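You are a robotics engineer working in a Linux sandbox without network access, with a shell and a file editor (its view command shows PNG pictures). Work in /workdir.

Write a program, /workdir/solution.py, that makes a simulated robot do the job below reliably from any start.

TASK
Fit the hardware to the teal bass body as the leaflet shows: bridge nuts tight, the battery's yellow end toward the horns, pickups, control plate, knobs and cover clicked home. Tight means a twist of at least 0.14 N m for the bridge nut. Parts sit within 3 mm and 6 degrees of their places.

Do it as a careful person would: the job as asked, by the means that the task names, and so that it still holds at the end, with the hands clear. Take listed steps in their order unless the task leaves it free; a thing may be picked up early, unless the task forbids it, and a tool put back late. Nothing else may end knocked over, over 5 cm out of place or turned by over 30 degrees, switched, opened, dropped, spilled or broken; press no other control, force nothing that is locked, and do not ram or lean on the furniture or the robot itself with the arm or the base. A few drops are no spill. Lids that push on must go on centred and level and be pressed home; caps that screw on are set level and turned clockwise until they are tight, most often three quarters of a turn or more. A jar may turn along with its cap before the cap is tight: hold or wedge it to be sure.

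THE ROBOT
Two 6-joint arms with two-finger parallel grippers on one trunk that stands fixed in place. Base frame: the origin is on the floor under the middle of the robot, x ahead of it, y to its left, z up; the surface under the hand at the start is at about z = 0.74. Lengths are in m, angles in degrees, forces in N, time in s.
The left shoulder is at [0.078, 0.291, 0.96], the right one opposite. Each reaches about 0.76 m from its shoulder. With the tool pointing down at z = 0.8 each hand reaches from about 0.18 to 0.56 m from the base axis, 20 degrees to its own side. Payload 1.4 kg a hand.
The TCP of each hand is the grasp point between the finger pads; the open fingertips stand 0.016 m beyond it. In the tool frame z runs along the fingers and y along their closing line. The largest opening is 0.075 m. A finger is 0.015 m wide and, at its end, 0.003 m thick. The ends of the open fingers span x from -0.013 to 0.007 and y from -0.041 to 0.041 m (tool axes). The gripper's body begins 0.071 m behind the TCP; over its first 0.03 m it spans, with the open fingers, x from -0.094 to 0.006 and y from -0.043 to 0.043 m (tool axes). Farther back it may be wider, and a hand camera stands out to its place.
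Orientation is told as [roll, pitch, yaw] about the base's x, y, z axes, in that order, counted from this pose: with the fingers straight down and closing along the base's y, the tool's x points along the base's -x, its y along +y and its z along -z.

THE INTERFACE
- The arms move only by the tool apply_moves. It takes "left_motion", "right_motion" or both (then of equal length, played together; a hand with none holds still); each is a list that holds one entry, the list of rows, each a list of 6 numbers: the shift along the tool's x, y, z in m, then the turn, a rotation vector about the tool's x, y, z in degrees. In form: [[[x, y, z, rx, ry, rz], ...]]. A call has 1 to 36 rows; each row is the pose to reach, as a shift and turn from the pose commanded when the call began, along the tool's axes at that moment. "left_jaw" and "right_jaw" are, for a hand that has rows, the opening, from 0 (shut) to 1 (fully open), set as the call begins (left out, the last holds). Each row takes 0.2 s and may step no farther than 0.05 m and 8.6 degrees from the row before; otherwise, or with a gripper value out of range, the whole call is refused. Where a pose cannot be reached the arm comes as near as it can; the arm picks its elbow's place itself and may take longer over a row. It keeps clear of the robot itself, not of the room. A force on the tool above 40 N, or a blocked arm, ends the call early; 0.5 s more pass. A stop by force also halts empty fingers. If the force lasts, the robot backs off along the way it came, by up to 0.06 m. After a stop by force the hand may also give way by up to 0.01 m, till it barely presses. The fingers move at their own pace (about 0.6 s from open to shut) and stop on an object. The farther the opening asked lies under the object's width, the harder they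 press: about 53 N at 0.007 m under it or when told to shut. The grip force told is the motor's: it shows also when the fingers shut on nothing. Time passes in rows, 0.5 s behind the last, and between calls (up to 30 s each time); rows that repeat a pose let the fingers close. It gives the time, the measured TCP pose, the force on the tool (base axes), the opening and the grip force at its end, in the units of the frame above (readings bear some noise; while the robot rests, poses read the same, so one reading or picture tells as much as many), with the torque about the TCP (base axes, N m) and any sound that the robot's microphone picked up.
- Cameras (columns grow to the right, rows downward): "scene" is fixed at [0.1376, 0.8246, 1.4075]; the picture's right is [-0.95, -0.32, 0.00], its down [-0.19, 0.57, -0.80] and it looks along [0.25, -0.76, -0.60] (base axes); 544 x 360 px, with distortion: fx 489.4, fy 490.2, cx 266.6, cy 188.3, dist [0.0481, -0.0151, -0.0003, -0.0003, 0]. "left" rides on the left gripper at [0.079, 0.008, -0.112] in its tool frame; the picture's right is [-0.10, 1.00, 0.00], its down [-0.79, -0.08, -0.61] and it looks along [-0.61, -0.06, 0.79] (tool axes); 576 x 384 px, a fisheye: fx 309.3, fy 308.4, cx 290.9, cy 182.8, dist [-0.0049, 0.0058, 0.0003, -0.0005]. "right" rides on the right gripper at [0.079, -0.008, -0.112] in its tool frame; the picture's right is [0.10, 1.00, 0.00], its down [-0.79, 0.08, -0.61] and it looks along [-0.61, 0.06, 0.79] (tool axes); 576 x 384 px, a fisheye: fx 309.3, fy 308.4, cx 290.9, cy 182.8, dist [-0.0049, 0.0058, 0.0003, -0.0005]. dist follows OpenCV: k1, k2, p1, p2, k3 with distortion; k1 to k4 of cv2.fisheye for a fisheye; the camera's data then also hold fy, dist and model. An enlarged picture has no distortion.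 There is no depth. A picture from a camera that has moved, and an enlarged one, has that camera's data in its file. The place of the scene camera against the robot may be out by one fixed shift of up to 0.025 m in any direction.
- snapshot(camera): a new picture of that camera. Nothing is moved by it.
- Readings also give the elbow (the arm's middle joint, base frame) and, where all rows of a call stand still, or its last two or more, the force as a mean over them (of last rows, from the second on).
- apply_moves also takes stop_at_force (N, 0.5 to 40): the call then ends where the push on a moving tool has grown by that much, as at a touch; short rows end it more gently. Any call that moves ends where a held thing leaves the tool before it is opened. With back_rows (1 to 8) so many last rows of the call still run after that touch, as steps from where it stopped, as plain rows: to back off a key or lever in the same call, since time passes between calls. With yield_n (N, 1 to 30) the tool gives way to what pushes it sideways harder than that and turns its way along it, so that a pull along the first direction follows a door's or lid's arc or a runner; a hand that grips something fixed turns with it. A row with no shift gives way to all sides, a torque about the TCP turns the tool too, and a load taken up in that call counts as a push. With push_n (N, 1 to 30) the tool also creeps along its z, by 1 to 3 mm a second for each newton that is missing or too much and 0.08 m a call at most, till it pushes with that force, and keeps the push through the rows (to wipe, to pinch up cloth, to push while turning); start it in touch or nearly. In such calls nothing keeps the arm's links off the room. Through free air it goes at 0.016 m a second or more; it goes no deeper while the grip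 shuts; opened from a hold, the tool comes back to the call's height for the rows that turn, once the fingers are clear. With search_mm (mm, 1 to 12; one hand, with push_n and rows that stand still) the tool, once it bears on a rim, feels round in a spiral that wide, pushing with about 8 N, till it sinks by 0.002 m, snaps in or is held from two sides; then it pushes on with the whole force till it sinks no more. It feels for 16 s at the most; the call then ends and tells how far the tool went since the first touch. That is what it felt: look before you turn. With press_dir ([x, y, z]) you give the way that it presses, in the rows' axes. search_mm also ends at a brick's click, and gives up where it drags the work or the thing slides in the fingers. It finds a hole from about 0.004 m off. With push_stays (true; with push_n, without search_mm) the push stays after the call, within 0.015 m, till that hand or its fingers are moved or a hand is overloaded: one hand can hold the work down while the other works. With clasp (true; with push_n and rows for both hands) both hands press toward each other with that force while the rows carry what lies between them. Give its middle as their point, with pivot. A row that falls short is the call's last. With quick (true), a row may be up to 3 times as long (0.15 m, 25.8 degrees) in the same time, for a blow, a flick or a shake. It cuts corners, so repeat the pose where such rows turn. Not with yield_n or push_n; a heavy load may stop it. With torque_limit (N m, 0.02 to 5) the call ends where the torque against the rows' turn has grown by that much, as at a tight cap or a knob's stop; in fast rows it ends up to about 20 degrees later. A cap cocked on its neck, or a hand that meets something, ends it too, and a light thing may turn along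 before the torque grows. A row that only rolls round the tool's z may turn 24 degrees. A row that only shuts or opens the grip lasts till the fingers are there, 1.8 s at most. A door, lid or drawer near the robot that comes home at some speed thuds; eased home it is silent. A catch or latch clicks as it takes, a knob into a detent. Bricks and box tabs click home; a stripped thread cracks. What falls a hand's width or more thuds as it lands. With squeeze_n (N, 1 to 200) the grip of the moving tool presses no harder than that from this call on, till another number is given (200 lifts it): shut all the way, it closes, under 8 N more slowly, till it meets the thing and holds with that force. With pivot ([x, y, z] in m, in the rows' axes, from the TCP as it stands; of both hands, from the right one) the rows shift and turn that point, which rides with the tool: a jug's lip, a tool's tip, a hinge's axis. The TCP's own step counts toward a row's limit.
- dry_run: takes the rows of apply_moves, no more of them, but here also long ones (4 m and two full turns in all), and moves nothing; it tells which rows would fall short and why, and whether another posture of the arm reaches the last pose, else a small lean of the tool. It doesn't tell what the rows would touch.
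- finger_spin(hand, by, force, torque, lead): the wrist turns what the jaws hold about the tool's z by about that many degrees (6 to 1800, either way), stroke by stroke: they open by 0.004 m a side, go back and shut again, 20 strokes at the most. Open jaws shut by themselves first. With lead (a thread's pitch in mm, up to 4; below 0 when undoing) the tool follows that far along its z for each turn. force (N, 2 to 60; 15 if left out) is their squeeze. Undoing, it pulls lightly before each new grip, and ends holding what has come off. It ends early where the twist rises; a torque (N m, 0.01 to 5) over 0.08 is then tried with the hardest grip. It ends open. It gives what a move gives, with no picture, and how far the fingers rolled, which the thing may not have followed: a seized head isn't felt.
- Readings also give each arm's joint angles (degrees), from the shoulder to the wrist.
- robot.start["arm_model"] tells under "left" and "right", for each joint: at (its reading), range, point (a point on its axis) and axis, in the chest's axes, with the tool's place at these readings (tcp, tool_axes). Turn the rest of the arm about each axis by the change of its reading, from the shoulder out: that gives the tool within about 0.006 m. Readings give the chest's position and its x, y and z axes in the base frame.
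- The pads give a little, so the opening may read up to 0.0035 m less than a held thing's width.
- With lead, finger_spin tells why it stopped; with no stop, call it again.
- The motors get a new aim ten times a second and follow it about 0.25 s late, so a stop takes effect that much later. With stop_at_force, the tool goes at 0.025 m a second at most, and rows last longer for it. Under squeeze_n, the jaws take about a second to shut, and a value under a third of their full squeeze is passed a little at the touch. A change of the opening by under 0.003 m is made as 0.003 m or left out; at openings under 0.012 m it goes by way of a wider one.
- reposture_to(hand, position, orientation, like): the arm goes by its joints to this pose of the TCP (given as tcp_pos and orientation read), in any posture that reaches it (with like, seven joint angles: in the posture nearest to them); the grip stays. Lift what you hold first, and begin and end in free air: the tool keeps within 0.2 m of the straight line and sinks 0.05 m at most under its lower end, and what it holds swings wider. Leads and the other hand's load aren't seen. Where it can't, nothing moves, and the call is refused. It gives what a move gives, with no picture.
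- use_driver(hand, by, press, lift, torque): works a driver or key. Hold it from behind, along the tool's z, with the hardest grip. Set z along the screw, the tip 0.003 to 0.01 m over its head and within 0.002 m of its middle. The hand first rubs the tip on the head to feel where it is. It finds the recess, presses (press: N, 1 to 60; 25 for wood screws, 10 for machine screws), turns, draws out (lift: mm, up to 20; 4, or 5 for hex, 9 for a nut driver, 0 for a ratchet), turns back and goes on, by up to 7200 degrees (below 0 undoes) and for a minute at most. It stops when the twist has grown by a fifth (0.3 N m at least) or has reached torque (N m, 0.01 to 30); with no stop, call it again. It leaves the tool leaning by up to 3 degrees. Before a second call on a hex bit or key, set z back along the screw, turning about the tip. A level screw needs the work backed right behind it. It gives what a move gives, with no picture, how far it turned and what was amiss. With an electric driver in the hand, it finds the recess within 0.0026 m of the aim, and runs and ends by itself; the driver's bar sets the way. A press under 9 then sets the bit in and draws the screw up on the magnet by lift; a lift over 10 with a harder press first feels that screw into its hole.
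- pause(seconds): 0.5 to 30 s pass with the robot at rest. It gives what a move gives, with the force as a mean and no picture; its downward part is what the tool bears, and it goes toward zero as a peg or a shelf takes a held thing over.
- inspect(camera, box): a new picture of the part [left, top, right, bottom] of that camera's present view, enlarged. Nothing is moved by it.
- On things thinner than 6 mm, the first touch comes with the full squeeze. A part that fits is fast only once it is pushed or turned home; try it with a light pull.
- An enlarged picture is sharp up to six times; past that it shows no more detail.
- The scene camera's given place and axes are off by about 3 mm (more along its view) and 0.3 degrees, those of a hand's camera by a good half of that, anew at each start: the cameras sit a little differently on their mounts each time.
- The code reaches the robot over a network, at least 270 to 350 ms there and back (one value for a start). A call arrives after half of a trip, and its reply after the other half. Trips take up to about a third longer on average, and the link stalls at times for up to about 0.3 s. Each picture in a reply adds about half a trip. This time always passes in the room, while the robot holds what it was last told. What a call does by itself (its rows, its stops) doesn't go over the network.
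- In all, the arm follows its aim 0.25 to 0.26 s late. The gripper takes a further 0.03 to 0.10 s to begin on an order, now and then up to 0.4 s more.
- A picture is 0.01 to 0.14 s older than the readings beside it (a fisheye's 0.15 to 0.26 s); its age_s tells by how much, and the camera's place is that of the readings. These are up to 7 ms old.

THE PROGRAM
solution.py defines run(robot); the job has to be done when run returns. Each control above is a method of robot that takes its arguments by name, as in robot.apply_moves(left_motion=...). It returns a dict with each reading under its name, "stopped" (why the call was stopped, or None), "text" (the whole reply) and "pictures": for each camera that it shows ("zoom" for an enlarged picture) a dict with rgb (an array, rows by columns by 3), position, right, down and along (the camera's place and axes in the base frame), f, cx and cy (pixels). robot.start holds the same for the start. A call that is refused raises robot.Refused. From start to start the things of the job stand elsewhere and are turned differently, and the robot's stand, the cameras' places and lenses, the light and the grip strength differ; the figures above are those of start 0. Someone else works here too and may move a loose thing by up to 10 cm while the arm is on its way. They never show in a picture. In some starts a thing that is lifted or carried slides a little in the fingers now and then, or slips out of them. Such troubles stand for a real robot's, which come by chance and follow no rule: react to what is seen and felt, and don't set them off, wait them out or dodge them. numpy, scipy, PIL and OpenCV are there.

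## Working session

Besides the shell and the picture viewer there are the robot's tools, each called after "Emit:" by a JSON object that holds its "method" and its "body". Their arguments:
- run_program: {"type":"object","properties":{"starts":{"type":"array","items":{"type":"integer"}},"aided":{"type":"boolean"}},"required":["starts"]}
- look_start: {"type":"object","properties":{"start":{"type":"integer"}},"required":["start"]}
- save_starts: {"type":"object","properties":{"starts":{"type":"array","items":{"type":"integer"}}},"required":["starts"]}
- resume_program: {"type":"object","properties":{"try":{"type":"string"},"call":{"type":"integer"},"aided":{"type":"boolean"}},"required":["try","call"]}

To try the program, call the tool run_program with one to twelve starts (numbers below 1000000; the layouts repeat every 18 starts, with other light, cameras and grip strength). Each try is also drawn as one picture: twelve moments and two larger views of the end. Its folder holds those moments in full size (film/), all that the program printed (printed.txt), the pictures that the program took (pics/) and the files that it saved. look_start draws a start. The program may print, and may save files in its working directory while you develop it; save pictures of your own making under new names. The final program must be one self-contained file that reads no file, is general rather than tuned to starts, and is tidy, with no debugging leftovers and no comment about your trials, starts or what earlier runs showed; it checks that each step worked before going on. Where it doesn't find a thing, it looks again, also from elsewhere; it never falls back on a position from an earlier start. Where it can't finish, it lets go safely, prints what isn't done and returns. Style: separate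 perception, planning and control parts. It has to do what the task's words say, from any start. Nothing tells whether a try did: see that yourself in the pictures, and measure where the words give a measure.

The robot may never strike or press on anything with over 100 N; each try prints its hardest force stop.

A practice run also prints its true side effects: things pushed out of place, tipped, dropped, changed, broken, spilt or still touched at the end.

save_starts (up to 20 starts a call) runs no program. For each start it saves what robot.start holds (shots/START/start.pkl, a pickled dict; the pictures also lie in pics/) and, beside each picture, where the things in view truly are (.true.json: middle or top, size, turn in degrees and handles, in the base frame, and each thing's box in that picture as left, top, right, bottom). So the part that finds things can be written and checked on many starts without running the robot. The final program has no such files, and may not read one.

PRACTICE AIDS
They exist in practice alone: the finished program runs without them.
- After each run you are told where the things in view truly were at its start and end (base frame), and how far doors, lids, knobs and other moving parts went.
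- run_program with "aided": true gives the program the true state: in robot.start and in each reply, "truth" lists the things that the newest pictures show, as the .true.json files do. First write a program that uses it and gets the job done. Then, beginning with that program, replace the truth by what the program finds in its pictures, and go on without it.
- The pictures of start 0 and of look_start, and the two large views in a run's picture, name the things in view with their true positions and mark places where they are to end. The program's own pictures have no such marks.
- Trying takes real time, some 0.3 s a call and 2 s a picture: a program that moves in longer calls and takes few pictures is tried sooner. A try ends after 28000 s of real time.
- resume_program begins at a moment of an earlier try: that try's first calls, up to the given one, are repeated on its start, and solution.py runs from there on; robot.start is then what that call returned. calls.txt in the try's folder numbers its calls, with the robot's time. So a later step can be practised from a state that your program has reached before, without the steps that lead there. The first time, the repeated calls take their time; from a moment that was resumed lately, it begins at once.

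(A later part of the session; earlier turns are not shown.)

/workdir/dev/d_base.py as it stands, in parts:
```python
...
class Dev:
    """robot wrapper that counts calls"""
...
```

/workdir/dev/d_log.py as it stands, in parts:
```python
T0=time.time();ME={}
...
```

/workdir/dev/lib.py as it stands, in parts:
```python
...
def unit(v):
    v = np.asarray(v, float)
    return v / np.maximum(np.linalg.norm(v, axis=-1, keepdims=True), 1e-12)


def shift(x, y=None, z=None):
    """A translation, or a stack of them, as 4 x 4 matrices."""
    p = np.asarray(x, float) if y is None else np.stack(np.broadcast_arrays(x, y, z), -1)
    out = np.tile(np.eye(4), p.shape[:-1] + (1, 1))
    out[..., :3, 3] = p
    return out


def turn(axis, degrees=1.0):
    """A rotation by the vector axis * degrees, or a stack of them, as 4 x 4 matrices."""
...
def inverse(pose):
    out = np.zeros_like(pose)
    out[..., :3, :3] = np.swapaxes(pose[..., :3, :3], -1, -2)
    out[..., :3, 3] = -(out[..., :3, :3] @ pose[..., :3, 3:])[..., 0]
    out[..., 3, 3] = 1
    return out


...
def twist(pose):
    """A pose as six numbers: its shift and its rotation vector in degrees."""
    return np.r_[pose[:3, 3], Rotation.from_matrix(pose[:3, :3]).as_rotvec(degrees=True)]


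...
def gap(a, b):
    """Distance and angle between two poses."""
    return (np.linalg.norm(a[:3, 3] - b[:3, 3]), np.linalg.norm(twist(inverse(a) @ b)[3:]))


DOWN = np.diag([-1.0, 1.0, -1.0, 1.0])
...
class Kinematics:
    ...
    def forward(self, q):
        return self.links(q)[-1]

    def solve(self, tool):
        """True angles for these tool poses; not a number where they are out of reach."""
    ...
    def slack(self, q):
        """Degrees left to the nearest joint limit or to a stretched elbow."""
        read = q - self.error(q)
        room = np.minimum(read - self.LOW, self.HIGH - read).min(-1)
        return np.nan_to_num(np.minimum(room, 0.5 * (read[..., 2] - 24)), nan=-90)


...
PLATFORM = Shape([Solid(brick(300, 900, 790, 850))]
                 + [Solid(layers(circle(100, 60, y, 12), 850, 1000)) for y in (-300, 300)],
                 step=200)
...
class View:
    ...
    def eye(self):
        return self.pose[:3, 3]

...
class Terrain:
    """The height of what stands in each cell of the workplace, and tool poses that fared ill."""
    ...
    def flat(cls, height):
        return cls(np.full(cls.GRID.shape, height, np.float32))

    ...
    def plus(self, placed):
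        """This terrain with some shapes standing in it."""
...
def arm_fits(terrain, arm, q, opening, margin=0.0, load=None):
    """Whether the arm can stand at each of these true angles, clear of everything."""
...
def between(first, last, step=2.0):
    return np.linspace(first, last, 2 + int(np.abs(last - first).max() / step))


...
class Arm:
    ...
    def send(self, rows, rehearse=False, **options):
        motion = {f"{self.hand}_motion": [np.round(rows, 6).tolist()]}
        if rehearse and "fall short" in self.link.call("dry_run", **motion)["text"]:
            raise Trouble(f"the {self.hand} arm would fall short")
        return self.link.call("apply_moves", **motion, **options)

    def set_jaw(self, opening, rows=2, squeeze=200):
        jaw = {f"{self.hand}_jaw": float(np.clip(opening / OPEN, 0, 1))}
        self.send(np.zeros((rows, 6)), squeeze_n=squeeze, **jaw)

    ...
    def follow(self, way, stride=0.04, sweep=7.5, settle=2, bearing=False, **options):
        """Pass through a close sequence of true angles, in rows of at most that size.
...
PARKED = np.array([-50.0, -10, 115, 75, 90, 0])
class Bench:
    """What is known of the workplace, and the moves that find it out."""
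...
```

```bash
cd /workdir && cat src/30_shapes.py | sed -n 60,189p; cat src/40_models.py | sed -n 30,79p
```

```text
        start = self.planes[:, :3] @ eye + self.planes[:, 3] - margin
        when = -start / np.where(np.abs(rate) < 1e-12, 1e-12, rate)
        enter = np.where(rate < 0, when, 0).max(-1)
        return enter < np.where(rate < 0, 1, np.minimum(when, 1)).min(-1)


@dataclass
class Mark:
    """A line drawn on a face (mm), counterclockwise round its material, seen from outside."""
    points: np.ndarray
    material: str = "any"
    weight: float = 1.0
    normal: tuple = (0, 0, 1)
    closed: bool = True
    fillet: float = 0.0


@dataclass
class Edges:
    points: np.ndarray
    along: np.ndarray
    outward: np.ndarray
    weight: np.ndarray
    contrast: np.ndarray

    def __getitem__(self, keep):
        return Edges(*(column[keep] for column in vars(self).values()))


class Shape:
    """Solids and marks, sampled along their edges and over their faces."""

    def __init__(self, solids, marks=(), step=2.0, creases=0.5):
        self.solids, self.marks, self.step = list(solids), list(marks), step * MM
        rows = []
        for owner, solid in enumerate(self.solids):
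            for a, b, first, second in solid.creases:
                sharp = creases if angle(first, second) > 50 else 0.0
                rows += self._sample(a, b, first, second, solid.radius, 1.0, sharp, owner,
                                     solid.material)
        for mark in marks:
            points, normal = mark.points * MM, np.array(mark.normal, float)
            count = len(points) - (not mark.closed)
            for a, b in zip(points[:count], np.roll(points, -1, 0)):
                rows += self._sample(a, b, normal, unit(np.cross(b - a, normal)),
                                     mark.fillet * MM, mark.weight, 0.0, -1, mark.material)
        columns = [np.array(column) for column in zip(*rows)]
        point, _, first, second, radius, _, _, owners, _ = columns
        materials = np.array([solid.material for solid in self.solids] + [""])[owners]
        keep = np.ones(len(rows), bool)
        for owner, solid in enumerate(self.solids):
            one, other = (solid.depth(point + a * (radius[:, None] + 0.2 * MM) - b * 0.2 * MM) > 0
                          for a, b in ((first, second), (second, first)))
            buried = np.where(materials == solid.material, one | other, one & other)
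            keep &= ~buried | np.isin(owners, (owner, -1))
        (self.point, self.along, self.first, self.second, self.radius, self.weight, self.sharp,
         self.owner, self.contrast) = (column[keep] for column in columns)
        if self.solids:
            self._sample_faces()

    def _sample(self, a, b, first, second, radius, weight, sharp, owner, material):
        length = np.linalg.norm(b - a)
        count = max(1, round(length / self.step))
        share = weight * length / count / self.step
        return [(a + (b - a) * (k + 0.5) / count, unit(b - a), first, second, radius, share,
                 sharp, owner, unit(CONTRAST[material])) for k in range(count)]

    def _sample_faces(self, count=240):
        facets = np.vstack([solid.facets for solid in self.solids])
        normals = np.vstack([solid.normals for solid in self.solids])
        owners = np.concatenate([[k] * len(s.facets) for k, s in enumerate(self.solids)])
        area = np.linalg.norm(np.cross(facets[:, 1] - facets[:, 0], facets[:, 2] - facets[:, 0]),
                              axis=1)
        pick = np.searchsorted(np.cumsum(area) / area.sum(), (np.arange(count) + 0.5) / count)
        mix = np.random.default_rng(0).dirichlet([1.5] * 3, count)
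        radius = np.array([solid.radius for solid in self.solids])[owners[pick], None]
        points = (facets[pick] * mix[..., None]).sum(1) + radius * normals[pick]
        free = np.max([s.depth(points + 0.2 * MM * normals[pick]) for s in self.solids], 0) < 0
        self.skin, self.skin_normal = points[free], normals[pick][free]
        self.skin_owner = owners[pick][free]
        self.hull = np.vstack([solid.corners + solid.radius * 0.85 * np.sign(
            solid.corners - solid.corners.mean(0)) for solid in self.solids])
        self.reach = np.linalg.norm(self.hull, axis=1).max()

    def depth(self, points):
        return np.max([solid.depth(points) for solid in self.solids], 0)

    def hides(self, eye, points, margin=0.0):
        hidden = np.zeros(len(points), bool)
        for solid in self.solids:
            hidden |= solid.hides(eye, points, margin)
        return hidden

    def _unhidden(self, eye, points, owner):
        seen = np.ones(len(points), bool)
        for k, solid in enumerate(self.solids):
            others = owner != k
            if others.any():
                seen[others] &= ~solid.hides(eye, points[others], -0.15 * MM)
        return seen

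    def edges(self, eye):
        """The outlines, creases and marks that show from this point of the shape's frame."""
        sight = unit(eye - self.point)
        a, b = (self.first * sight).sum(1), (self.second * sight).sum(1)
        mark = self.owner < 0
        rim = np.where(mark, (self.radius > 0) & (a > 0.1) & (b < 0.05), a * b < 0)
        flat = mark & (self.radius == 0) & (a > 0.15)
        crease = ~mark & (a > 0.12) & (b > 0.12) & (self.sharp > 0)
        keep = np.flatnonzero(rim | flat | crease)
        middle = unit(self.first[keep] + self.second[keep])
        side = unit(np.cross(self.along[keep], sight[keep]))
        side *= np.sign((side * middle).sum(1, keepdims=True))
        crease, flat = crease[keep], flat[keep]
        outward = np.where(crease[:, None], middle, side)
        points = self.point[keep] + self.radius[keep, None] * outward
        edges = Edges(points, self.along[keep],
                      np.where(flat[:, None], self.second[keep], outward),
                      self.weight[keep] * np.where(crease, self.sharp[keep], 1.0),
                      self.contrast[keep] * ~crease[:, None])
        return edges[self._unhidden(eye, points, self.owner[keep])]

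    def faces(self, eye):
        """Points of the faces that show from there, and the solid that each lies on."""
        facing = (unit(eye - self.skin) * self.skin_normal).sum(1) > 0.2
        points, owner = self.skin[facing], self.skin_owner[facing]
        seen = self._unhidden(eye, points, owner)
        return points[seen], owner[seen]


def spline(points, parts=4):
    points, count = np.array(points, float), len(points)
    run = np.r_[0, np.cumsum(np.linalg.norm(np.diff(points, axis=0), axis=1) ** 0.5)]
    at = np.interp(np.linspace(0, count - 1, parts * (count - 1) + 1), np.arange(count), run)
    return CubicSpline(run, points)(at)


# The body's frame has its origin in the top face and x toward the horns.
BODY_HEIGHT, BODY_FILLET = 0.040, 4.7
BODY_OUTLINE = spline([
    (152.4, 27.7), (146.1, 34.6), (136.7, 42.6), (136.3, 59.2), (149.7, 71.5), (170.5, 80.3),
    (190.5, 87.9), (194.1, 95), (184.1, 103.6), (159.9, 107.3), (125.2, 105.9), (90.5, 99),
    (55.1, 93.9), (19.9, 99.4), (-15.3, 111.2), (-50.3, 123.6), (-89.9, 127), (-124.6, 120.1),
    (-157.6, 97.5), (-181.6, 63.4), (-194, 19.5), (-197.4, -25), (-192.8, -64.2),
    (-175.4, -96.6), (-147.6, -120.7), (-99.8, -132.8), (-60.6, -129.8), (-20.7, -117.9),
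    (19.2, -102.9), (54.9, -96.2), (90.3, -101), (119.9, -103.3), (146.9, -99.1),
    (157.3, -90.4), (150.2, -79.8), (135.6, -68.5), (123.7, -54.6), (128.3, -39.4),
    (141.5, -31.9), (152.4, -30.7)])
NECK_POCKET = np.array([(150, 27.9), (87.5, 27.9), (84.5, 24.9), (84.5, -24.9), (87.5, -27.9),
                        (150, -27.9)])
CAVITIES = [rounded(37.2, 91.2, 3.4, -55.5), rounded(21.2, 91.2, 3.4, 24.5),
            rounded(109.2, 23.2, 4.3, -85.5, -100)]
STUDS, STUD_HEIGHT = [(-135.5, -54), (-135.5, 54)], 20.5
BOX, BOX_HEIGHT = (-75.5, 95), 8

BODY = Shape(
    [Solid(layers(circle(4.8, *stud, 12), 0, STUD_HEIGHT), "chrome") for stud in STUDS]
    + [Solid(brick(56.1, 24.7, 0, BOX_HEIGHT, 0, *BOX), "black")],
    [Mark(layers(cavity, 0), "black") for cavity in CAVITIES]
    + [Mark(layers(BODY_OUTLINE, -BODY_FILLET), "teal", 0.5, closed=False, fillet=BODY_FILLET),
       Mark(layers(NECK_POCKET, 0), weight=0.5, closed=False),
       Mark(layers(rounded(50.5, 19.1, 0, *BOX), BOX_HEIGHT), "black")], step=2.5)
BODY_BLOCK = Shape([Solid(layers(BODY_OUTLINE[::4] * 1.03, -40, 0))], step=50)


# The mat's frame has its origin in the top face, 159 mm behind the front edge, and x toward
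# the leaflet. The platform is the robot's own, in the base frame.
TABLE_TOP, MAT_TOP = 0.74, 0.752
BODY_TOP = MAT_TOP + BODY_HEIGHT
MAT = Shape([Solid(brick(525, 779, -12, 0, x=103.5))], step=6, creases=1)
LEAFLET = Shape([Solid([(x, y, z) for x, z in ((171.4, 0), (325.5, 272.5), (360, 0))
                        for y in (-211, 211)])], step=6, creases=1)
MAT_LINES = Shape(LEAFLET.solids, [Mark(layers(rounded(517, 771, 0, 103.5), 0), "grey")], 6, 1)
SURROUNDINGS = Shape([Solid(brick(700, 500, -12, 70, x=100, y=side * 820)) for side in (1, -1)]
                     + [Solid(brick(500, 2000, -12, 270, x=630))], step=200)
PLATFORM = Shape([Solid(brick(300, 900, 790, 850))]
                 + [Solid(layers(circle(100, 60, y, 12), 850, 1000)) for y in (-300, 300)],
                 step=200)
```

```bash
cd /workdir && grep -n "short" runs/041_*/log.txt | cut -c1-230 | head -50; sed -n 780,790p runs/041_start50/calls.txt | cut -c1-400; cat dev/kc7.py
```

```text
runs/041_start48/log.txt:236:   ! [1260|1564]  ['right hand out of reach, approached as far as the arm can: row 2 (row 2: joint 4 at its end (1 is at the shoulder); short by 0.006 m and 0.0 degrees)']
runs/041_start48/log.txt:237:   ! [1261|1565]  ['right hand out of reach, approached as far as the arm can: row 1 (row 1: joint 4 at its end (1 is at the shoulder); short by 0.008 m and 0.0 degrees)']
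runs/041_start48/log.txt:238:   ! [1262|1565]  ['right hand out of reach, approached as far as the arm can: row 1 (row 1: joint 4 at its end (1 is at the shoulder); short by 0.009 m and 0.0 degrees)']
runs/041_start49/log.txt:1:   ! [2|2]  ['right hand out of reach, approached as far as the arm can: row 1 (row 1: joint 4 at its end (1 is at the shoulder); short by 0.006 m and 0.0 degrees)']
runs/041_start49/log.txt:2:   ! [3|2]  ['right hand out of reach, approached as far as the arm can: row 1 (row 1: joint 4 at its end (1 is at the shoulder); short by 0.011 m and 0.0 degrees)']
runs/041_start49/log.txt:3:   ! [4|3]  ['right hand out of reach, approached as far as the arm can: row 1 (row 1: joint 4 at its end (1 is at the shoulder); short by 0.012 m and 0.0 degrees)']
runs/041_start49/log.txt:4:   ! [5|3]  ['right hand out of reach, approached as far as the arm can: row 1 (row 1: joint 4 at its end (1 is at the shoulder); short by 0.012 m and 0.0 degrees)']
runs/041_start50/log.txt:160:   ! [784|1254]  ["left hand out of reach, approached as far as the arm can: row 12 (row 12: the arm would meet the robot's body; short by 0.004 m and 4.0 degrees)"]
runs/041_start50/log.txt:162:   ! [786|1255]  ["left hand out of reach, approached as far as the arm can: row 1 (row 1: the arm would meet the robot's body; short by 0.008 m and 2.0 degrees)"]
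runs/041_start50/log.txt:163:   ! [787|1256]  ["left hand out of reach, approached as far as the arm can: row 1 (row 1: the arm would meet the robot's body; short by 0.014 m and 4.0 degrees)"]
runs/041_start50/log.txt:164:   ! [788|1256]  ["left hand out of reach, approached as far as the arm can: row 1 (row 1: the arm would meet the robot's body; short by 0.011 m and 3.0 degrees)"]
runs/041_start51/log.txt:41:   ! [174|399]  ["right hand out of reach, approached as far as the arm can: row 3 (row 3: the arm would meet the robot's body; short by 0.006 m and 0.0 degrees)"]
runs/041_start51/log.txt:139:   ! [668|1083]  ["left hand out of reach, approached as far as the arm can: row 1 (row 1: the arm would meet the robot's body; short by 0.009 m and 0.0 degrees)"]
runs/041_start51/log.txt:140:   ! [669|1083]  ["left hand out of reach, approached as far as the arm can: row 1 (row 1: the arm would meet the robot's body; short by 0.012 m and 0.0 degrees)"]
runs/041_start51/log.txt:141:   ! [670|1083]  ["left hand out of reach, approached as far as the arm can: row 1 (row 1: the arm would meet the robot's body; short by 0.013 m and 0.0 degrees)"]
runs/041_start51/log.txt:142:   ! [671|1084]  ["left hand out of reach, approached as far as the arm can: row 1 (row 1: the arm would meet the robot's body; short by 0.013 m and 0.0 degrees)"]
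runs/041_start51/log.txt:144:   ! [673|1085]  ["left hand out of reach, approached as far as the arm can: row 1 (row 1: the arm would meet the robot's body; short by 0.013 m and 0.0 degrees)"]
runs/041_start51/log.txt:145:   ! [674|1085]  ["left hand out of reach, approached as far as the arm can: row 1 (row 1: the arm would meet the robot's body; short by 0.012 m and 0.0 degrees)"]
runs/041_start51/log.txt:146:   ! [675|1085]  ["left hand out of reach, approached as far as the arm can: row 1 (row 1: the arm would meet the robot's body; short by 0.013 m and 0.0 degrees)"]
runs/041_start51/log.txt:147:   ! [676|1086]  ["left hand out of reach, approached as far as the arm can: row 1 (row 1: the arm would meet the robot's body; short by 0.013 m and 0.0 degrees)"]
runs/041_start51/log.txt:151:   ! [692|1111]  ["left hand out of reach, approached as far as the arm can: row 7 (row 7: the arm would meet the robot's body; short by 0.004 m and 3.0 degrees)"]
runs/041_start51/log.txt:153:   ! [694|1112]  ["left hand out of reach, approached as far as the arm can: row 1 (row 1: the arm would meet the robot's body; short by 0.012 m and 1.0 degrees)"]
runs/041_start51/log.txt:154:   ! [695|1112]  ["left hand out of reach, approached as far as the arm can: row 1 (row 1: the arm would meet the robot's body; short by 0.014 m and 1.0 degrees)"]
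runs/041_start51/log.txt:155:   ! [696|1113]  ["left hand out of reach, approached as far as the arm can: row 1 (row 1: the arm would meet the robot's body; short by 0.011 m and 1.0 degrees)"]
runs/041_start51/log.txt:156:   ! [697|1114]  ["left hand out of reach, approached as far as the arm can: row 1 (row 1: the arm would meet the robot's body; short by 0.006 m and 0.0 degrees)"]
runs/041_start51/log.txt:157:   ! [698|1114]  ["left hand out of reach, approached as far as the arm can: row 1 (row 1: the arm would meet the robot's body; short by 0.006 m and 0.0 degrees)"]
runs/041_start51/log.txt:175:   ! [756|1193]  ["left hand out of reach, approached as far as the arm can: row 1 (row 1: the arm would meet the robot's body; short by 0.013 m and 0.0 degrees)"]
runs/041_start51/log.txt:176:   ! [757|1193]  ["left hand out of reach, approached as far as the arm can: row 1 (row 1: the arm would meet the robot's body; short by 0.013 m and 0.0 degrees)"]
runs/041_start51/log.txt:177:   ! [758|1194]  ["left hand out of reach, approached as far as the arm can: row 1 (row 1: the arm would meet the robot's body; short by 0.013 m and 0.0 degrees)"]
runs/041_start51/log.txt:178:   ! [759|1194]  ["left hand out of reach, approached as far as the arm can: row 1 (row 1: the arm would meet the robot's body; short by 0.013 m and 0.0 degrees)"]
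runs/041_start51/log.txt:180:   ! [761|1195]  ["left hand out of reach, approached as far as the arm can: row 1 (row 1: the arm would meet the robot's body; short by 0.013 m and 0.0 degrees)"]
runs/041_start51/log.txt:181:   ! [762|1195]  ["left hand out of reach, approached as far as the arm can: row 1 (row 1: the arm would meet the robot's body; short by 0.012 m and 0.0 degrees)"]
runs/041_start51/log.txt:182:   ! [763|1196]  ["left hand out of reach, approached as far as the arm can: row 1 (row 1: the arm would meet the robot's body; short by 0.013 m and 0.0 degrees)"]
runs/041_start51/log.txt:183:   ! [764|1196]  ["left hand out of reach, approached as far as the arm can: row 1 (row 1: the arm would meet the robot's body; short by 0.012 m and 0.0 degrees)"]
runs/041_start51/log.txt:193:   ! [800|1254]  ["left hand out of reach, approached as far as the arm can: row 1 (row 1: the arm would meet the robot's body; short by 0.012 m and 1.0 degrees)"]
runs/041_start51/log.txt:194:   ! [801|1255]  ["left hand out of reach, approached as far as the arm can: row 1 (row 1: the arm would meet the robot's body; short by 0.01 m and 0.0 degrees)"]
runs/041_start51/log.txt:195:   ! [802|1255]  ["left hand out of reach, approached as far as the arm can: row 1 (row 1: the arm would meet the robot's body; short by 0.012 m and 1.0 degrees)"]
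runs/041_start51/log.txt:196:   ! [803|1256]  ["left hand out of reach, approached as far as the arm can: row 1 (row 1: the arm would meet the robot's body; short by 0.005 m and 0.0 degrees)"]
runs/041_start51/log.txt:197:   ! [804|1256]  ["left hand out of reach, approached as far as the arm can: row 1 (row 1: the arm would meet the robot's body; short by 0.006 m and 0.0 degrees)"]
runs/041_start51/log.txt:203:   ! [823|1289]  ["left hand out of reach, approached as far as the arm can: row 21 (row 21: the arm would meet the robot's body; short by 0.017 m and 0.0 degrees)"]
runs/041_start51/log.txt:205:   ! [825|1291]  ["left hand out of reach, approached as far as the arm can: row 1 (row 1: the arm would meet the robot's body; short by 0.012 m and 0.0 degrees)"]
runs/041_start51/log.txt:206:   ! [826|1291]  ["left hand out of reach, approached as far as the arm can: row 1 (row 1: the arm would meet the robot's body; short by 0.013 m and 0.0 degrees)"]
runs/041_start51/log.txt:207:   ! [827|1292]  ["left hand out of reach, approached as far as the arm can: row 1 (row 1: the arm would meet the robot's body; short by 0.011 m and 0.0 degrees)"]
runs/041_start51/log.txt:208:   ! [828|1292]  ["left hand out of reach, approached as far as the arm can: row 1 (row 1: the arm would meet the robot's body; short by 0.004 m and 0.0 degrees)"]
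runs/041_start62/log.txt:211:   ! [1008|1516]  ["left hand would fall short: row 5, 6, 7, 8, 9 (row 5: the arm would meet the robot's body; short by 0.007 m and 1.0 degrees; no clear posture reaches the last pose from h"]
780 1734.5 s apply_moves
781 1734.8 s inspect
782 1735.4 s snapshot
783 1758.6 s apply_moves
784 1761.9 s apply_moves
785 1762.3 s inspect
786 1763.6 s apply_moves
787 1764.7 s apply_moves
788 1765.7 s apply_moves
789 1767.2 s apply_moves
790 1770.5 s apply_moves
from kc1 import *
Ts=np.array([c[0] for c in C]+[f[0] for f in free]);ops=np.array([c[1] for c in C]+[f[1] for f in free]);con=np.arange(len(Ts))<len(C)
rng=np.random.default_rng(int(sys.argv[1]))
def bd(P,b):
    lo=np.array([-.15,-.45,b[1]*MM]);hi=np.array([b[0]*MM,.45,b[2]*MM]);d=np.maximum(lo-P,P-hi)
    return np.linalg.norm(np.maximum(d,0),axis=-1)+np.minimum(d.max(-1),0)
def boxpts(x0,x1,y0,y1,z0,z1,n=7):
    a=np.linspace(0,1,n);P=[]
    for i in (0,1):
        for j in (0,1):
            P+=[np.c_[a,0*a+i,0*a+j],np.c_[0*a+i,a,0*a+j],np.c_[0*a+i,0*a+j,a]]
    return (np.vstack(P)*[x1-x0,y1-y0,z1-z0]+[x0,y0,z0])*MM
F=finger_points(Ts,np.vstack([FINGER_END,FINGER_ROOT]),ops);Mo=apply(Ts,HAND_MOTOR)
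def dists(p):
    b=np.r_[150,p[:2]];m,xa,xb,yb,z0,z1,fxa,fxb,fy,fz0,fz1,rm,cx,cz,ch,mf,cy=p[2:]
    return np.array([bd(apply(Ts,boxpts(xa,xb,-yb,yb,z0,z1)),b).min(1)*1e3-m,
      bd(finger_points(Ts,boxpts(fxa,fxb,0,fy,fz0,fz1),ops),b).min(1)*1e3-m,
      bd(Mo,b).min(1)*1e3-rm,
      bd(apply(Ts@shift(cx*MM,cy*MM,cz*MM)@turn(Y,-37.6)@turn(Z,-5.7),boxpts(-ch,ch,-ch,ch,-ch,ch,3)),b).min(1)*1e3-m,
      bd(F,b).min(1)*1e3-mf])
def res(p):
    d=dists(p).min(0);return np.where(con,d,np.minimum(d,0))
best=None
for it in range(8):
    p0=np.array([790,853,15,-95,7,43,-100,-60,-95,7,26,-80,-45,40,92,-122,5,10.,8]);p0+=rng.normal(0,3,19);p0[:2]+=rng.normal(0,10,2)
    r=least_squares(lambda p:np.r_[res(p),.02*(p-p0)],p0,loss='cauchy',f_scale=3,max_nfev=40)
    e=res(r.x);print(round(r.cost),r.x.round(0),np.percentile(np.abs(e[con]),[50,75,90,97]))
    if best is None or r.cost<best.cost: best=r
e=res(best.x);w=dists(best.x).argmin(0)
for k in range(5): print(k,np.sort(e[con&(w==k)]).round().astype(int))
for i in np.flatnonzero((np.abs(e)>4)): print(e[i].round(),w[i],ops[i],con[i],(Ts[i,:3,3]*1e3).round(),'pitch',pit(Ts[i]),'yaw',int(heading(Ts[i,:3,0])),K.solve(Ts[i]).round())
```

View /workdir/start0/pics/000_scene.png

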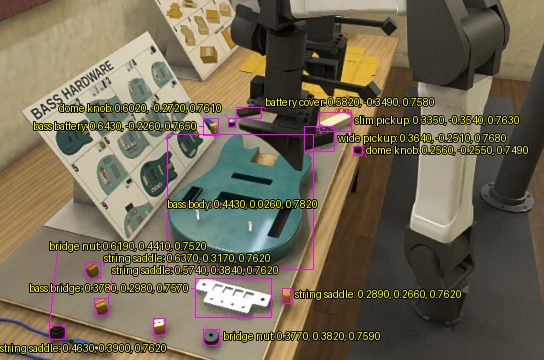

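```bash
cd /workdir && cat dev/kc1.py; ls dev; grep -l dry_run dev/*.py; ls runs/041_start50 | head -20; ls runs/041_start50/pics | tail -5
```

```text
import sys;sys.path.insert(0,'/workdir/dev')
from st import *
import re
out,model,chest=pickle.load(open('/workdir/runs/039_start7/probe.pkl','rb'))
K=Kinematics({'arm_model':model,'chest position':chest},'left')
def boxd(P):
    d=np.abs(P-[0,0,.85])-[.15,.45,.03]
    return np.linalg.norm(np.maximum(d,0),axis=-1)+np.minimum(d.max(-1),0)
C=[];free=[]
for poses,text,op,d in out:
    m=re.search(r"\(row (\d+): the arm would meet the robot's body; short by ([\d.]+) m and ([\d.]+)",text)
    if not m: 
        if 'every' in text: free.append((poses[-1],op,d))
        continue
    k=int(m[1])-1
    if k<6: continue
    C.append((shift(-d*float(m[2]))@poses[k],op,d,float(m[3])))
print(len(C),len(free))
if 'kc1' in sys.argv[0]:
  rows=[]
  for T,op,d,deg in C+[(T,op,d,-1) for T,op,d in free]:
    q=K.solve(T);el,wr,pa,_=K.links(q)
    ds=dict(cam=boxd(apply(T,CAMERA_STALK[:1])).min()-.012,block=boxd(apply(T,HAND_BLOCK)).min(),motor=boxd(apply(T,HAND_MOTOR)).min()-.0285,root=boxd(finger_points(T[None],FINGER_ROOT,op)).min(),j5=boxd(apply(pa,np.array([(-0.065, 0, 0), (-0.03, 0, 0), (0, 0, -0.035)]))).min()-.03)
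    w=min(ds,key=ds.get)
    P=np.vstack([HAND_BLOCK]);loc=P[boxd(apply(T,P)).argmin()]*1e3
    rows.append((w,deg<0,round(ds[w]*1e3),op,d[2],deg,{k:int(v*1e3) for k,v in ds.items()},loc))
  for w in ds:
    for f in (False,True):
      for op in (.075,.025):
        print(w,'free' if f else 'contact',op,sorted(r[2] for r in rows if r[0]==w and r[1]==f and abs(r[3]-op)<.01))
__pycache__
ba1.py
ba2.py
ba3.py
ba4.py
build.py
ca.py
ca2.py
cam.py
cu.py
cv1.py
d_base.py
d_log.py
d_run.py
d_survey.py
d_x1.py
d_x2.py
d_x3.py
d_x4.py
d_x5.py
d_x6.py
d_x7.py
d_x7b.py
d_xlib.py
e1.py
e2.py
e3.py
e4.py
ed.py
edge.py
fg.py
fg2.py
g1.py
kc1.py
kc2.py
kc3.py
kc4.py
kc5.py
kc6.py
kc7.py
kc8.py
kc9.py
kin.py
lib.py
lk1.py
mo.py
mo2.py
mont.py
names.py
nf.py
off.py
pf.py
pl1.py
pl2.py
pl3.py
pl4.py
pl5.py
pl6.py
pl7.py
pm.py
pn1.py
rec1.py
rec2.py
sh.sh
sp1.py
sp2.py
sp3.py
st.py
states
t1.py
t2.py
t3.py
t4.py
t5.py
t6.py
t7.py
t8.py
t9.py
util.py
dev/d_x6.py
dev/d_x7.py
dev/lib.py
calls.txt
film
film.png
log.txt
o_001_ex.png
o_002_ex.png
o_003_ex.png
o_004_ex.png
o_005_ex.png
o_006_ex.png
o_007_ex.png
o_008_ex.png
o_009_ex.png
o_010_ex.png
o_011_ex.png
o_012_ex.png
o_013_ex.png
o_014_ex.png
o_015_ex.png
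o_016_ex.png
987_zoom.png
995_right.json
995_right.png
999_zoom.json
999_zoom.png
```

```bash
cd /workdir && cat dev/d_x7.py; cat dev/build.py; tail -3 runs/039_start7/calls.txt
```

```text
import re
def run(robot):
    b=Bench(Dev(robot));rng=np.random.default_rng(1);out=[]
    arm=b.arms['left'];K=arm.kinematics.ideal
    R=b.arms['right'];R.follow(between(R.angles,PARKED))
    arm.send(np.zeros((3,6)));q0=arm.joints;T0=arm.read
    ground=Terrain.flat(.6).plus([(PLATFORM,np.eye(4))])
    t0=time.time()
    while len(out)<330 and time.time()-t0<900:
        if len(out)==200: arm.set_jaw(.025,4)
        O=turn(Z,rng.uniform(0,360))@turn(X,rng.uniform(-25,25))@turn(Y,rng.uniform(-55,35))@DOWN
        if len(out)%3==2:
            O=turn(Z,rng.uniform(-50,50))@turn(X,rng.uniform(-15,15))@turn(Y,rng.uniform(0,35))@DOWN
            p=np.array([rng.uniform(.165,.23),rng.uniform(-.15,.2),.9]);d=-Z
        else:
            p=np.array([.36,rng.uniform(-.15,.2),rng.uniform(.755,.80)]);d=-X
        s=np.arange(0,.22,.002);Ts=shift(p+s[:,None]*d)@O;q=K.solve(Ts)
        fits=arm_fits(ground,K,q,.03);sl=K.slack(q)
        bad=np.flatnonzero(~fits&(sl>3))
        if not len(bad) or bad[0]<20 or bad[0]>len(s)-12 or (sl[bad[0]-20:bad[0]+11]<3).any(): continue
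        k=bad[0];way=K.forward(np.linspace(q0,q[k-20],6)[1:])
        poses=list(way)+list(Ts[k-19:k+11])
        if max(gap(T0,x)[1] for x in poses)>165: continue
        try: r=robot.dry_run(left_motion=[[twist(inverse(T0)@x).round(5).tolist() for x in poses]])
        except robot.Refused as e: print(e);continue
        out.append((np.array(poses),r['text'],arm.opening,d))
        if len(out)<6: print(r['text'][:330])
    pickle.dump((out,robot.start['arm_model'],robot.start['chest position']),open('probe.pkl','wb'));print(len(out),time.time()-t0)
import glob,sys
parts=sorted(glob.glob('/workdir/src/*.py'))
text=''.join(open(p).read() for p in parts).rstrip()+'\n'
open('/workdir/dev/lib.py','w').write(text)
if len(sys.argv)>1:
    extra='' if sys.argv[1]=='final' else '\n\n'+''.join(open(f'/workdir/dev/{a}').read() for a in sys.argv[1:])
    open('/workdir/solution.py','w').write(text+extra)
335 137.6 s dry_run
336 137.9 s dry_run
337 138.3 s dry_run
```

```bash
cd /workdir && cat > dev/d_x8.py <<'EOF'
import re
def run(robot):
    b=Bench(Dev(robot));rng=np.random.default_rng(2);out=[]
    ground=Terrain.flat(.74).plus([(PLATFORM,np.eye(4))])
    for hand,other,N in (('left','right',520),('right','left',700)):
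        arm=b.arms[hand];K=arm.kinematics.ideal
        R=b.arms[other];R.follow(between(R.angles,PARKED))
        if hand=='right': arm.follow(between(arm.angles,home))
        else: home=np.array([10,10,90,78,90,20.])
        arm.set_jaw(.03,4);arm.send(np.zeros((3,6)));q0=arm.joints;T0=arm.read
        t0=time.time()
        while len(out)<N and time.time()-t0<700:
            O=turn(Z,rng.uniform(0,360))@turn(X,rng.uniform(-25,25))@turn(Y,rng.uniform(-55,45))@DOWN
            p=np.array([rng.uniform(.14,.27),K.side*rng.uniform(.08,.5),rng.uniform(.75,.95)])
            d=unit((K.base-p)*[1,1,0]+rng.normal(0,.05,3)) if rng.random()<.6 else unit(Z+rng.normal(0,.2,3))
            s=np.arange(-.06,.12,.003);Ts=shift(p+s[:,None]*d)@O;q=K.solve(Ts)
            sl=K.slack(q);fits=arm_fits(ground,K,q,.03)
            if not fits[:21].all(): continue
            k=np.flatnonzero(np.r_[~fits,True])[0]
            if k>=len(s) or sl[k]<3: 
                if rng.random()<.8: continue
                k=min(k,len(s))-1;last=k
            else:
                last=k
                while last<min(k+6,len(s)-1) and sl[last+1]>3: last+=1
            first=max(last-29,0)
            way=K.forward(np.linspace(q0,q[first],6)[1:])
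            poses=list(way)+list(Ts[first+1:last+1])
            if max(gap(T0,x)[1] for x in poses)>165: continue
            try: r=robot.dry_run(**{hand+'_motion':[[twist(inverse(T0)@x).round(5).tolist() for x in poses]]})
            except robot.Refused as e: print(e);continue
            out.append((hand,np.array(poses),r['text'],arm.opening,d))
    pickle.dump((out,robot.start['arm_model'],robot.start['chest position']),open('probe.pkl','wb'));print(len(out),time.time()-t0)
EOF
python3 dev/build.py d_base.py d_x8.py
```

```text
(no output)
```

Emit:
{"method": "run_program", "body": {"starts": [7], "aided": true}}

```text
start 7: the program crashed; ended at 7 s after 3 calls; force stops 0; side effects: none; picture: runs/042_start7/film.png
truly, at the start (base frame, m): bass body middle [0.343, -0.024, 0.782], turned -90.0 degrees; bass bridge middle [0.389, 0.278, 0.757], turned -6.0 degrees; string saddle middle [0.168, 0.158, 0.747], turned 90.0 degrees; string saddle middle [0.535, 0.273, 0.762], turned -147.0 degrees; string saddle middle [0.224, 0.387, 0.748], turned 48.0 degrees; string saddle middle [0.443, 0.245, 0.762], turned -90.0 degrees; bass battery middle [0.495, -0.303, 0.765], turned 43.0 degrees; wide pickup middle [0.263, -0.29, 0.768], turned -90.0 degrees; slim pickup middle [0.291, -0.366, 0.762], turned -24.0 degrees; bridge nut middle [0.444, 0.375, 0.751], turned -172.0 degrees; bridge nut middle [0.492, 0.301, 0.759], turned 168.0 degrees; control plate middle [0.36, -0.33, 0.77], turned -90.0 degrees; dome knob middle [0.548, -0.281, 0.761], turned 51.0 degrees; dome knob middle [0.561, -0.372, 0.761], turned 74.0 degrees; dome knob middle [0.402, -0.4, 0.761], turned -123.0 degrees; battery cover middle [0.502, -0.417,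 0.758], turned 123.0 degrees
truly, at the end (base frame, m): bass body middle [0.343, -0.024, 0.782], turned -90.0 degrees; bass bridge middle [0.389, 0.278, 0.757], turned -6.0 degrees; string saddle middle [0.168, 0.158, 0.747], turned 90.0 degrees; string saddle middle [0.535, 0.273, 0.762], turned -147.0 degrees; string saddle middle [0.224, 0.387, 0.748], turned 48.0 degrees; string saddle middle [0.443, 0.245, 0.762], turned -90.0 degrees; bass battery middle [0.495, -0.303, 0.765], turned 43.0 degrees; wide pickup middle [0.263, -0.29, 0.768], turned -90.0 degrees; slim pickup middle [0.291, -0.366, 0.762], turned -24.0 degrees; bridge nut middle [0.444, 0.375, 0.751], turned -172.0 degrees; bridge nut middle [0.492, 0.301, 0.759], turned 168.0 degrees; control plate middle [0.36, -0.33, 0.77], turned -90.0 degrees; dome knob middle [0.548, -0.281, 0.761], turned 51.0 degrees; dome knob middle [0.561, -0.372, 0.761], turned 74.0 degrees; dome knob middle [0.402, -0.4, 0.761], turned -123.0 degrees; battery cover middle [0.502, -0.417, 0.758], turned 123.0 degrees
Traceback (most recent call last):
  File "solution.py", line 3243, in run
    sl=K.slack(q);fits=arm_fits(ground,K,q,.03)
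                       ~~~~~~~~^^^^^^^^^^^^^^^^
  File "solution.py", line 1669, in arm_fits
    fits[fits] = allowed(arm, q[fits], opening[fits], min(margin / 3, 0.004))
                 ~~~~~~~^^^^^^^^^^^^^^^^^^^^^^^^^^^^^^^^^^^^^^^^^^^^^^^^^^^^^
  File "solution.py", line 1647, in allowed
    tools = arm.ideal.forward(arm.reading(q))
            ^^^^^^^^^
AttributeError: 'Kinematics' object has no attribute 'ideal'
```

```bash
cd /workdir && sed -i 's/K=arm.kinematics.ideal/K=arm.kinematics/' dev/d_x8.py && python3 dev/build.py d_base.py d_x8.py
```

```text
(no output)
```

Emit:
{"method": "run_program", "body": {"starts": [7], "aided": true}}

```text
start 7: the program ran to its end; ended at 291 s after 707 calls; force stops 0; side effects: none; picture: runs/043_start7/film.png
truly, at the start (base frame, m): bass body middle [0.343, -0.024, 0.782], turned -90.0 degrees; bass bridge middle [0.389, 0.278, 0.757], turned -6.0 degrees; string saddle middle [0.168, 0.158, 0.747], turned 90.0 degrees; string saddle middle [0.535, 0.273, 0.762], turned -147.0 degrees; string saddle middle [0.224, 0.387, 0.748], turned 48.0 degrees; string saddle middle [0.443, 0.245, 0.762], turned -90.0 degrees; bass battery middle [0.495, -0.303, 0.765], turned 43.0 degrees; wide pickup middle [0.263, -0.29, 0.768], turned -90.0 degrees; slim pickup middle [0.291, -0.366, 0.762], turned -24.0 degrees; bridge nut middle [0.444, 0.375, 0.751], turned -172.0 degrees; bridge nut middle [0.492, 0.301, 0.759], turned 168.0 degrees; control plate middle [0.36, -0.33, 0.77], turned -90.0 degrees; dome knob middle [0.548, -0.281, 0.761], turned 51.0 degrees; dome knob middle [0.561, -0.372, 0.761], turned 74.0 degrees; dome knob middle [0.402, -0.4, 0.761], turned -123.0 degrees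; battery cover middle [0.502, -0.417, 0.758], turned 123.0 degrees
truly, at the end (base frame, m): bass body middle [0.343, -0.024, 0.782], turned -90.0 degrees; bass bridge middle [0.389, 0.278, 0.757], turned -6.0 degrees; string saddle middle [0.168, 0.158, 0.747], turned 90.0 degrees; string saddle middle [0.535, 0.273, 0.762], turned -147.0 degrees; string saddle middle [0.224, 0.387, 0.748], turned 48.0 degrees; string saddle middle [0.443, 0.245, 0.762], turned -90.0 degrees; bass battery middle [0.495, -0.303, 0.765], turned 43.0 degrees; wide pickup middle [0.263, -0.29, 0.768], turned -90.0 degrees; slim pickup middle [0.291, -0.366, 0.762], turned -24.0 degrees; bridge nut middle [0.444, 0.375, 0.751], turned -172.0 degrees; bridge nut middle [0.492, 0.301, 0.759], turned 168.0 degrees; control plate middle [0.36, -0.33, 0.77], turned -90.0 degrees; dome knob middle [0.548, -0.281, 0.761], turned 51.0 degrees; dome knob middle [0.561, -0.372, 0.761], turned 74.0 degrees; dome knob middle [0.402, -0.4, 0.761], turned -123.0 degrees; battery cover middle [0.502, -0.417, 0.758], turned 123.0 degrees
700 40.84218978881836
```

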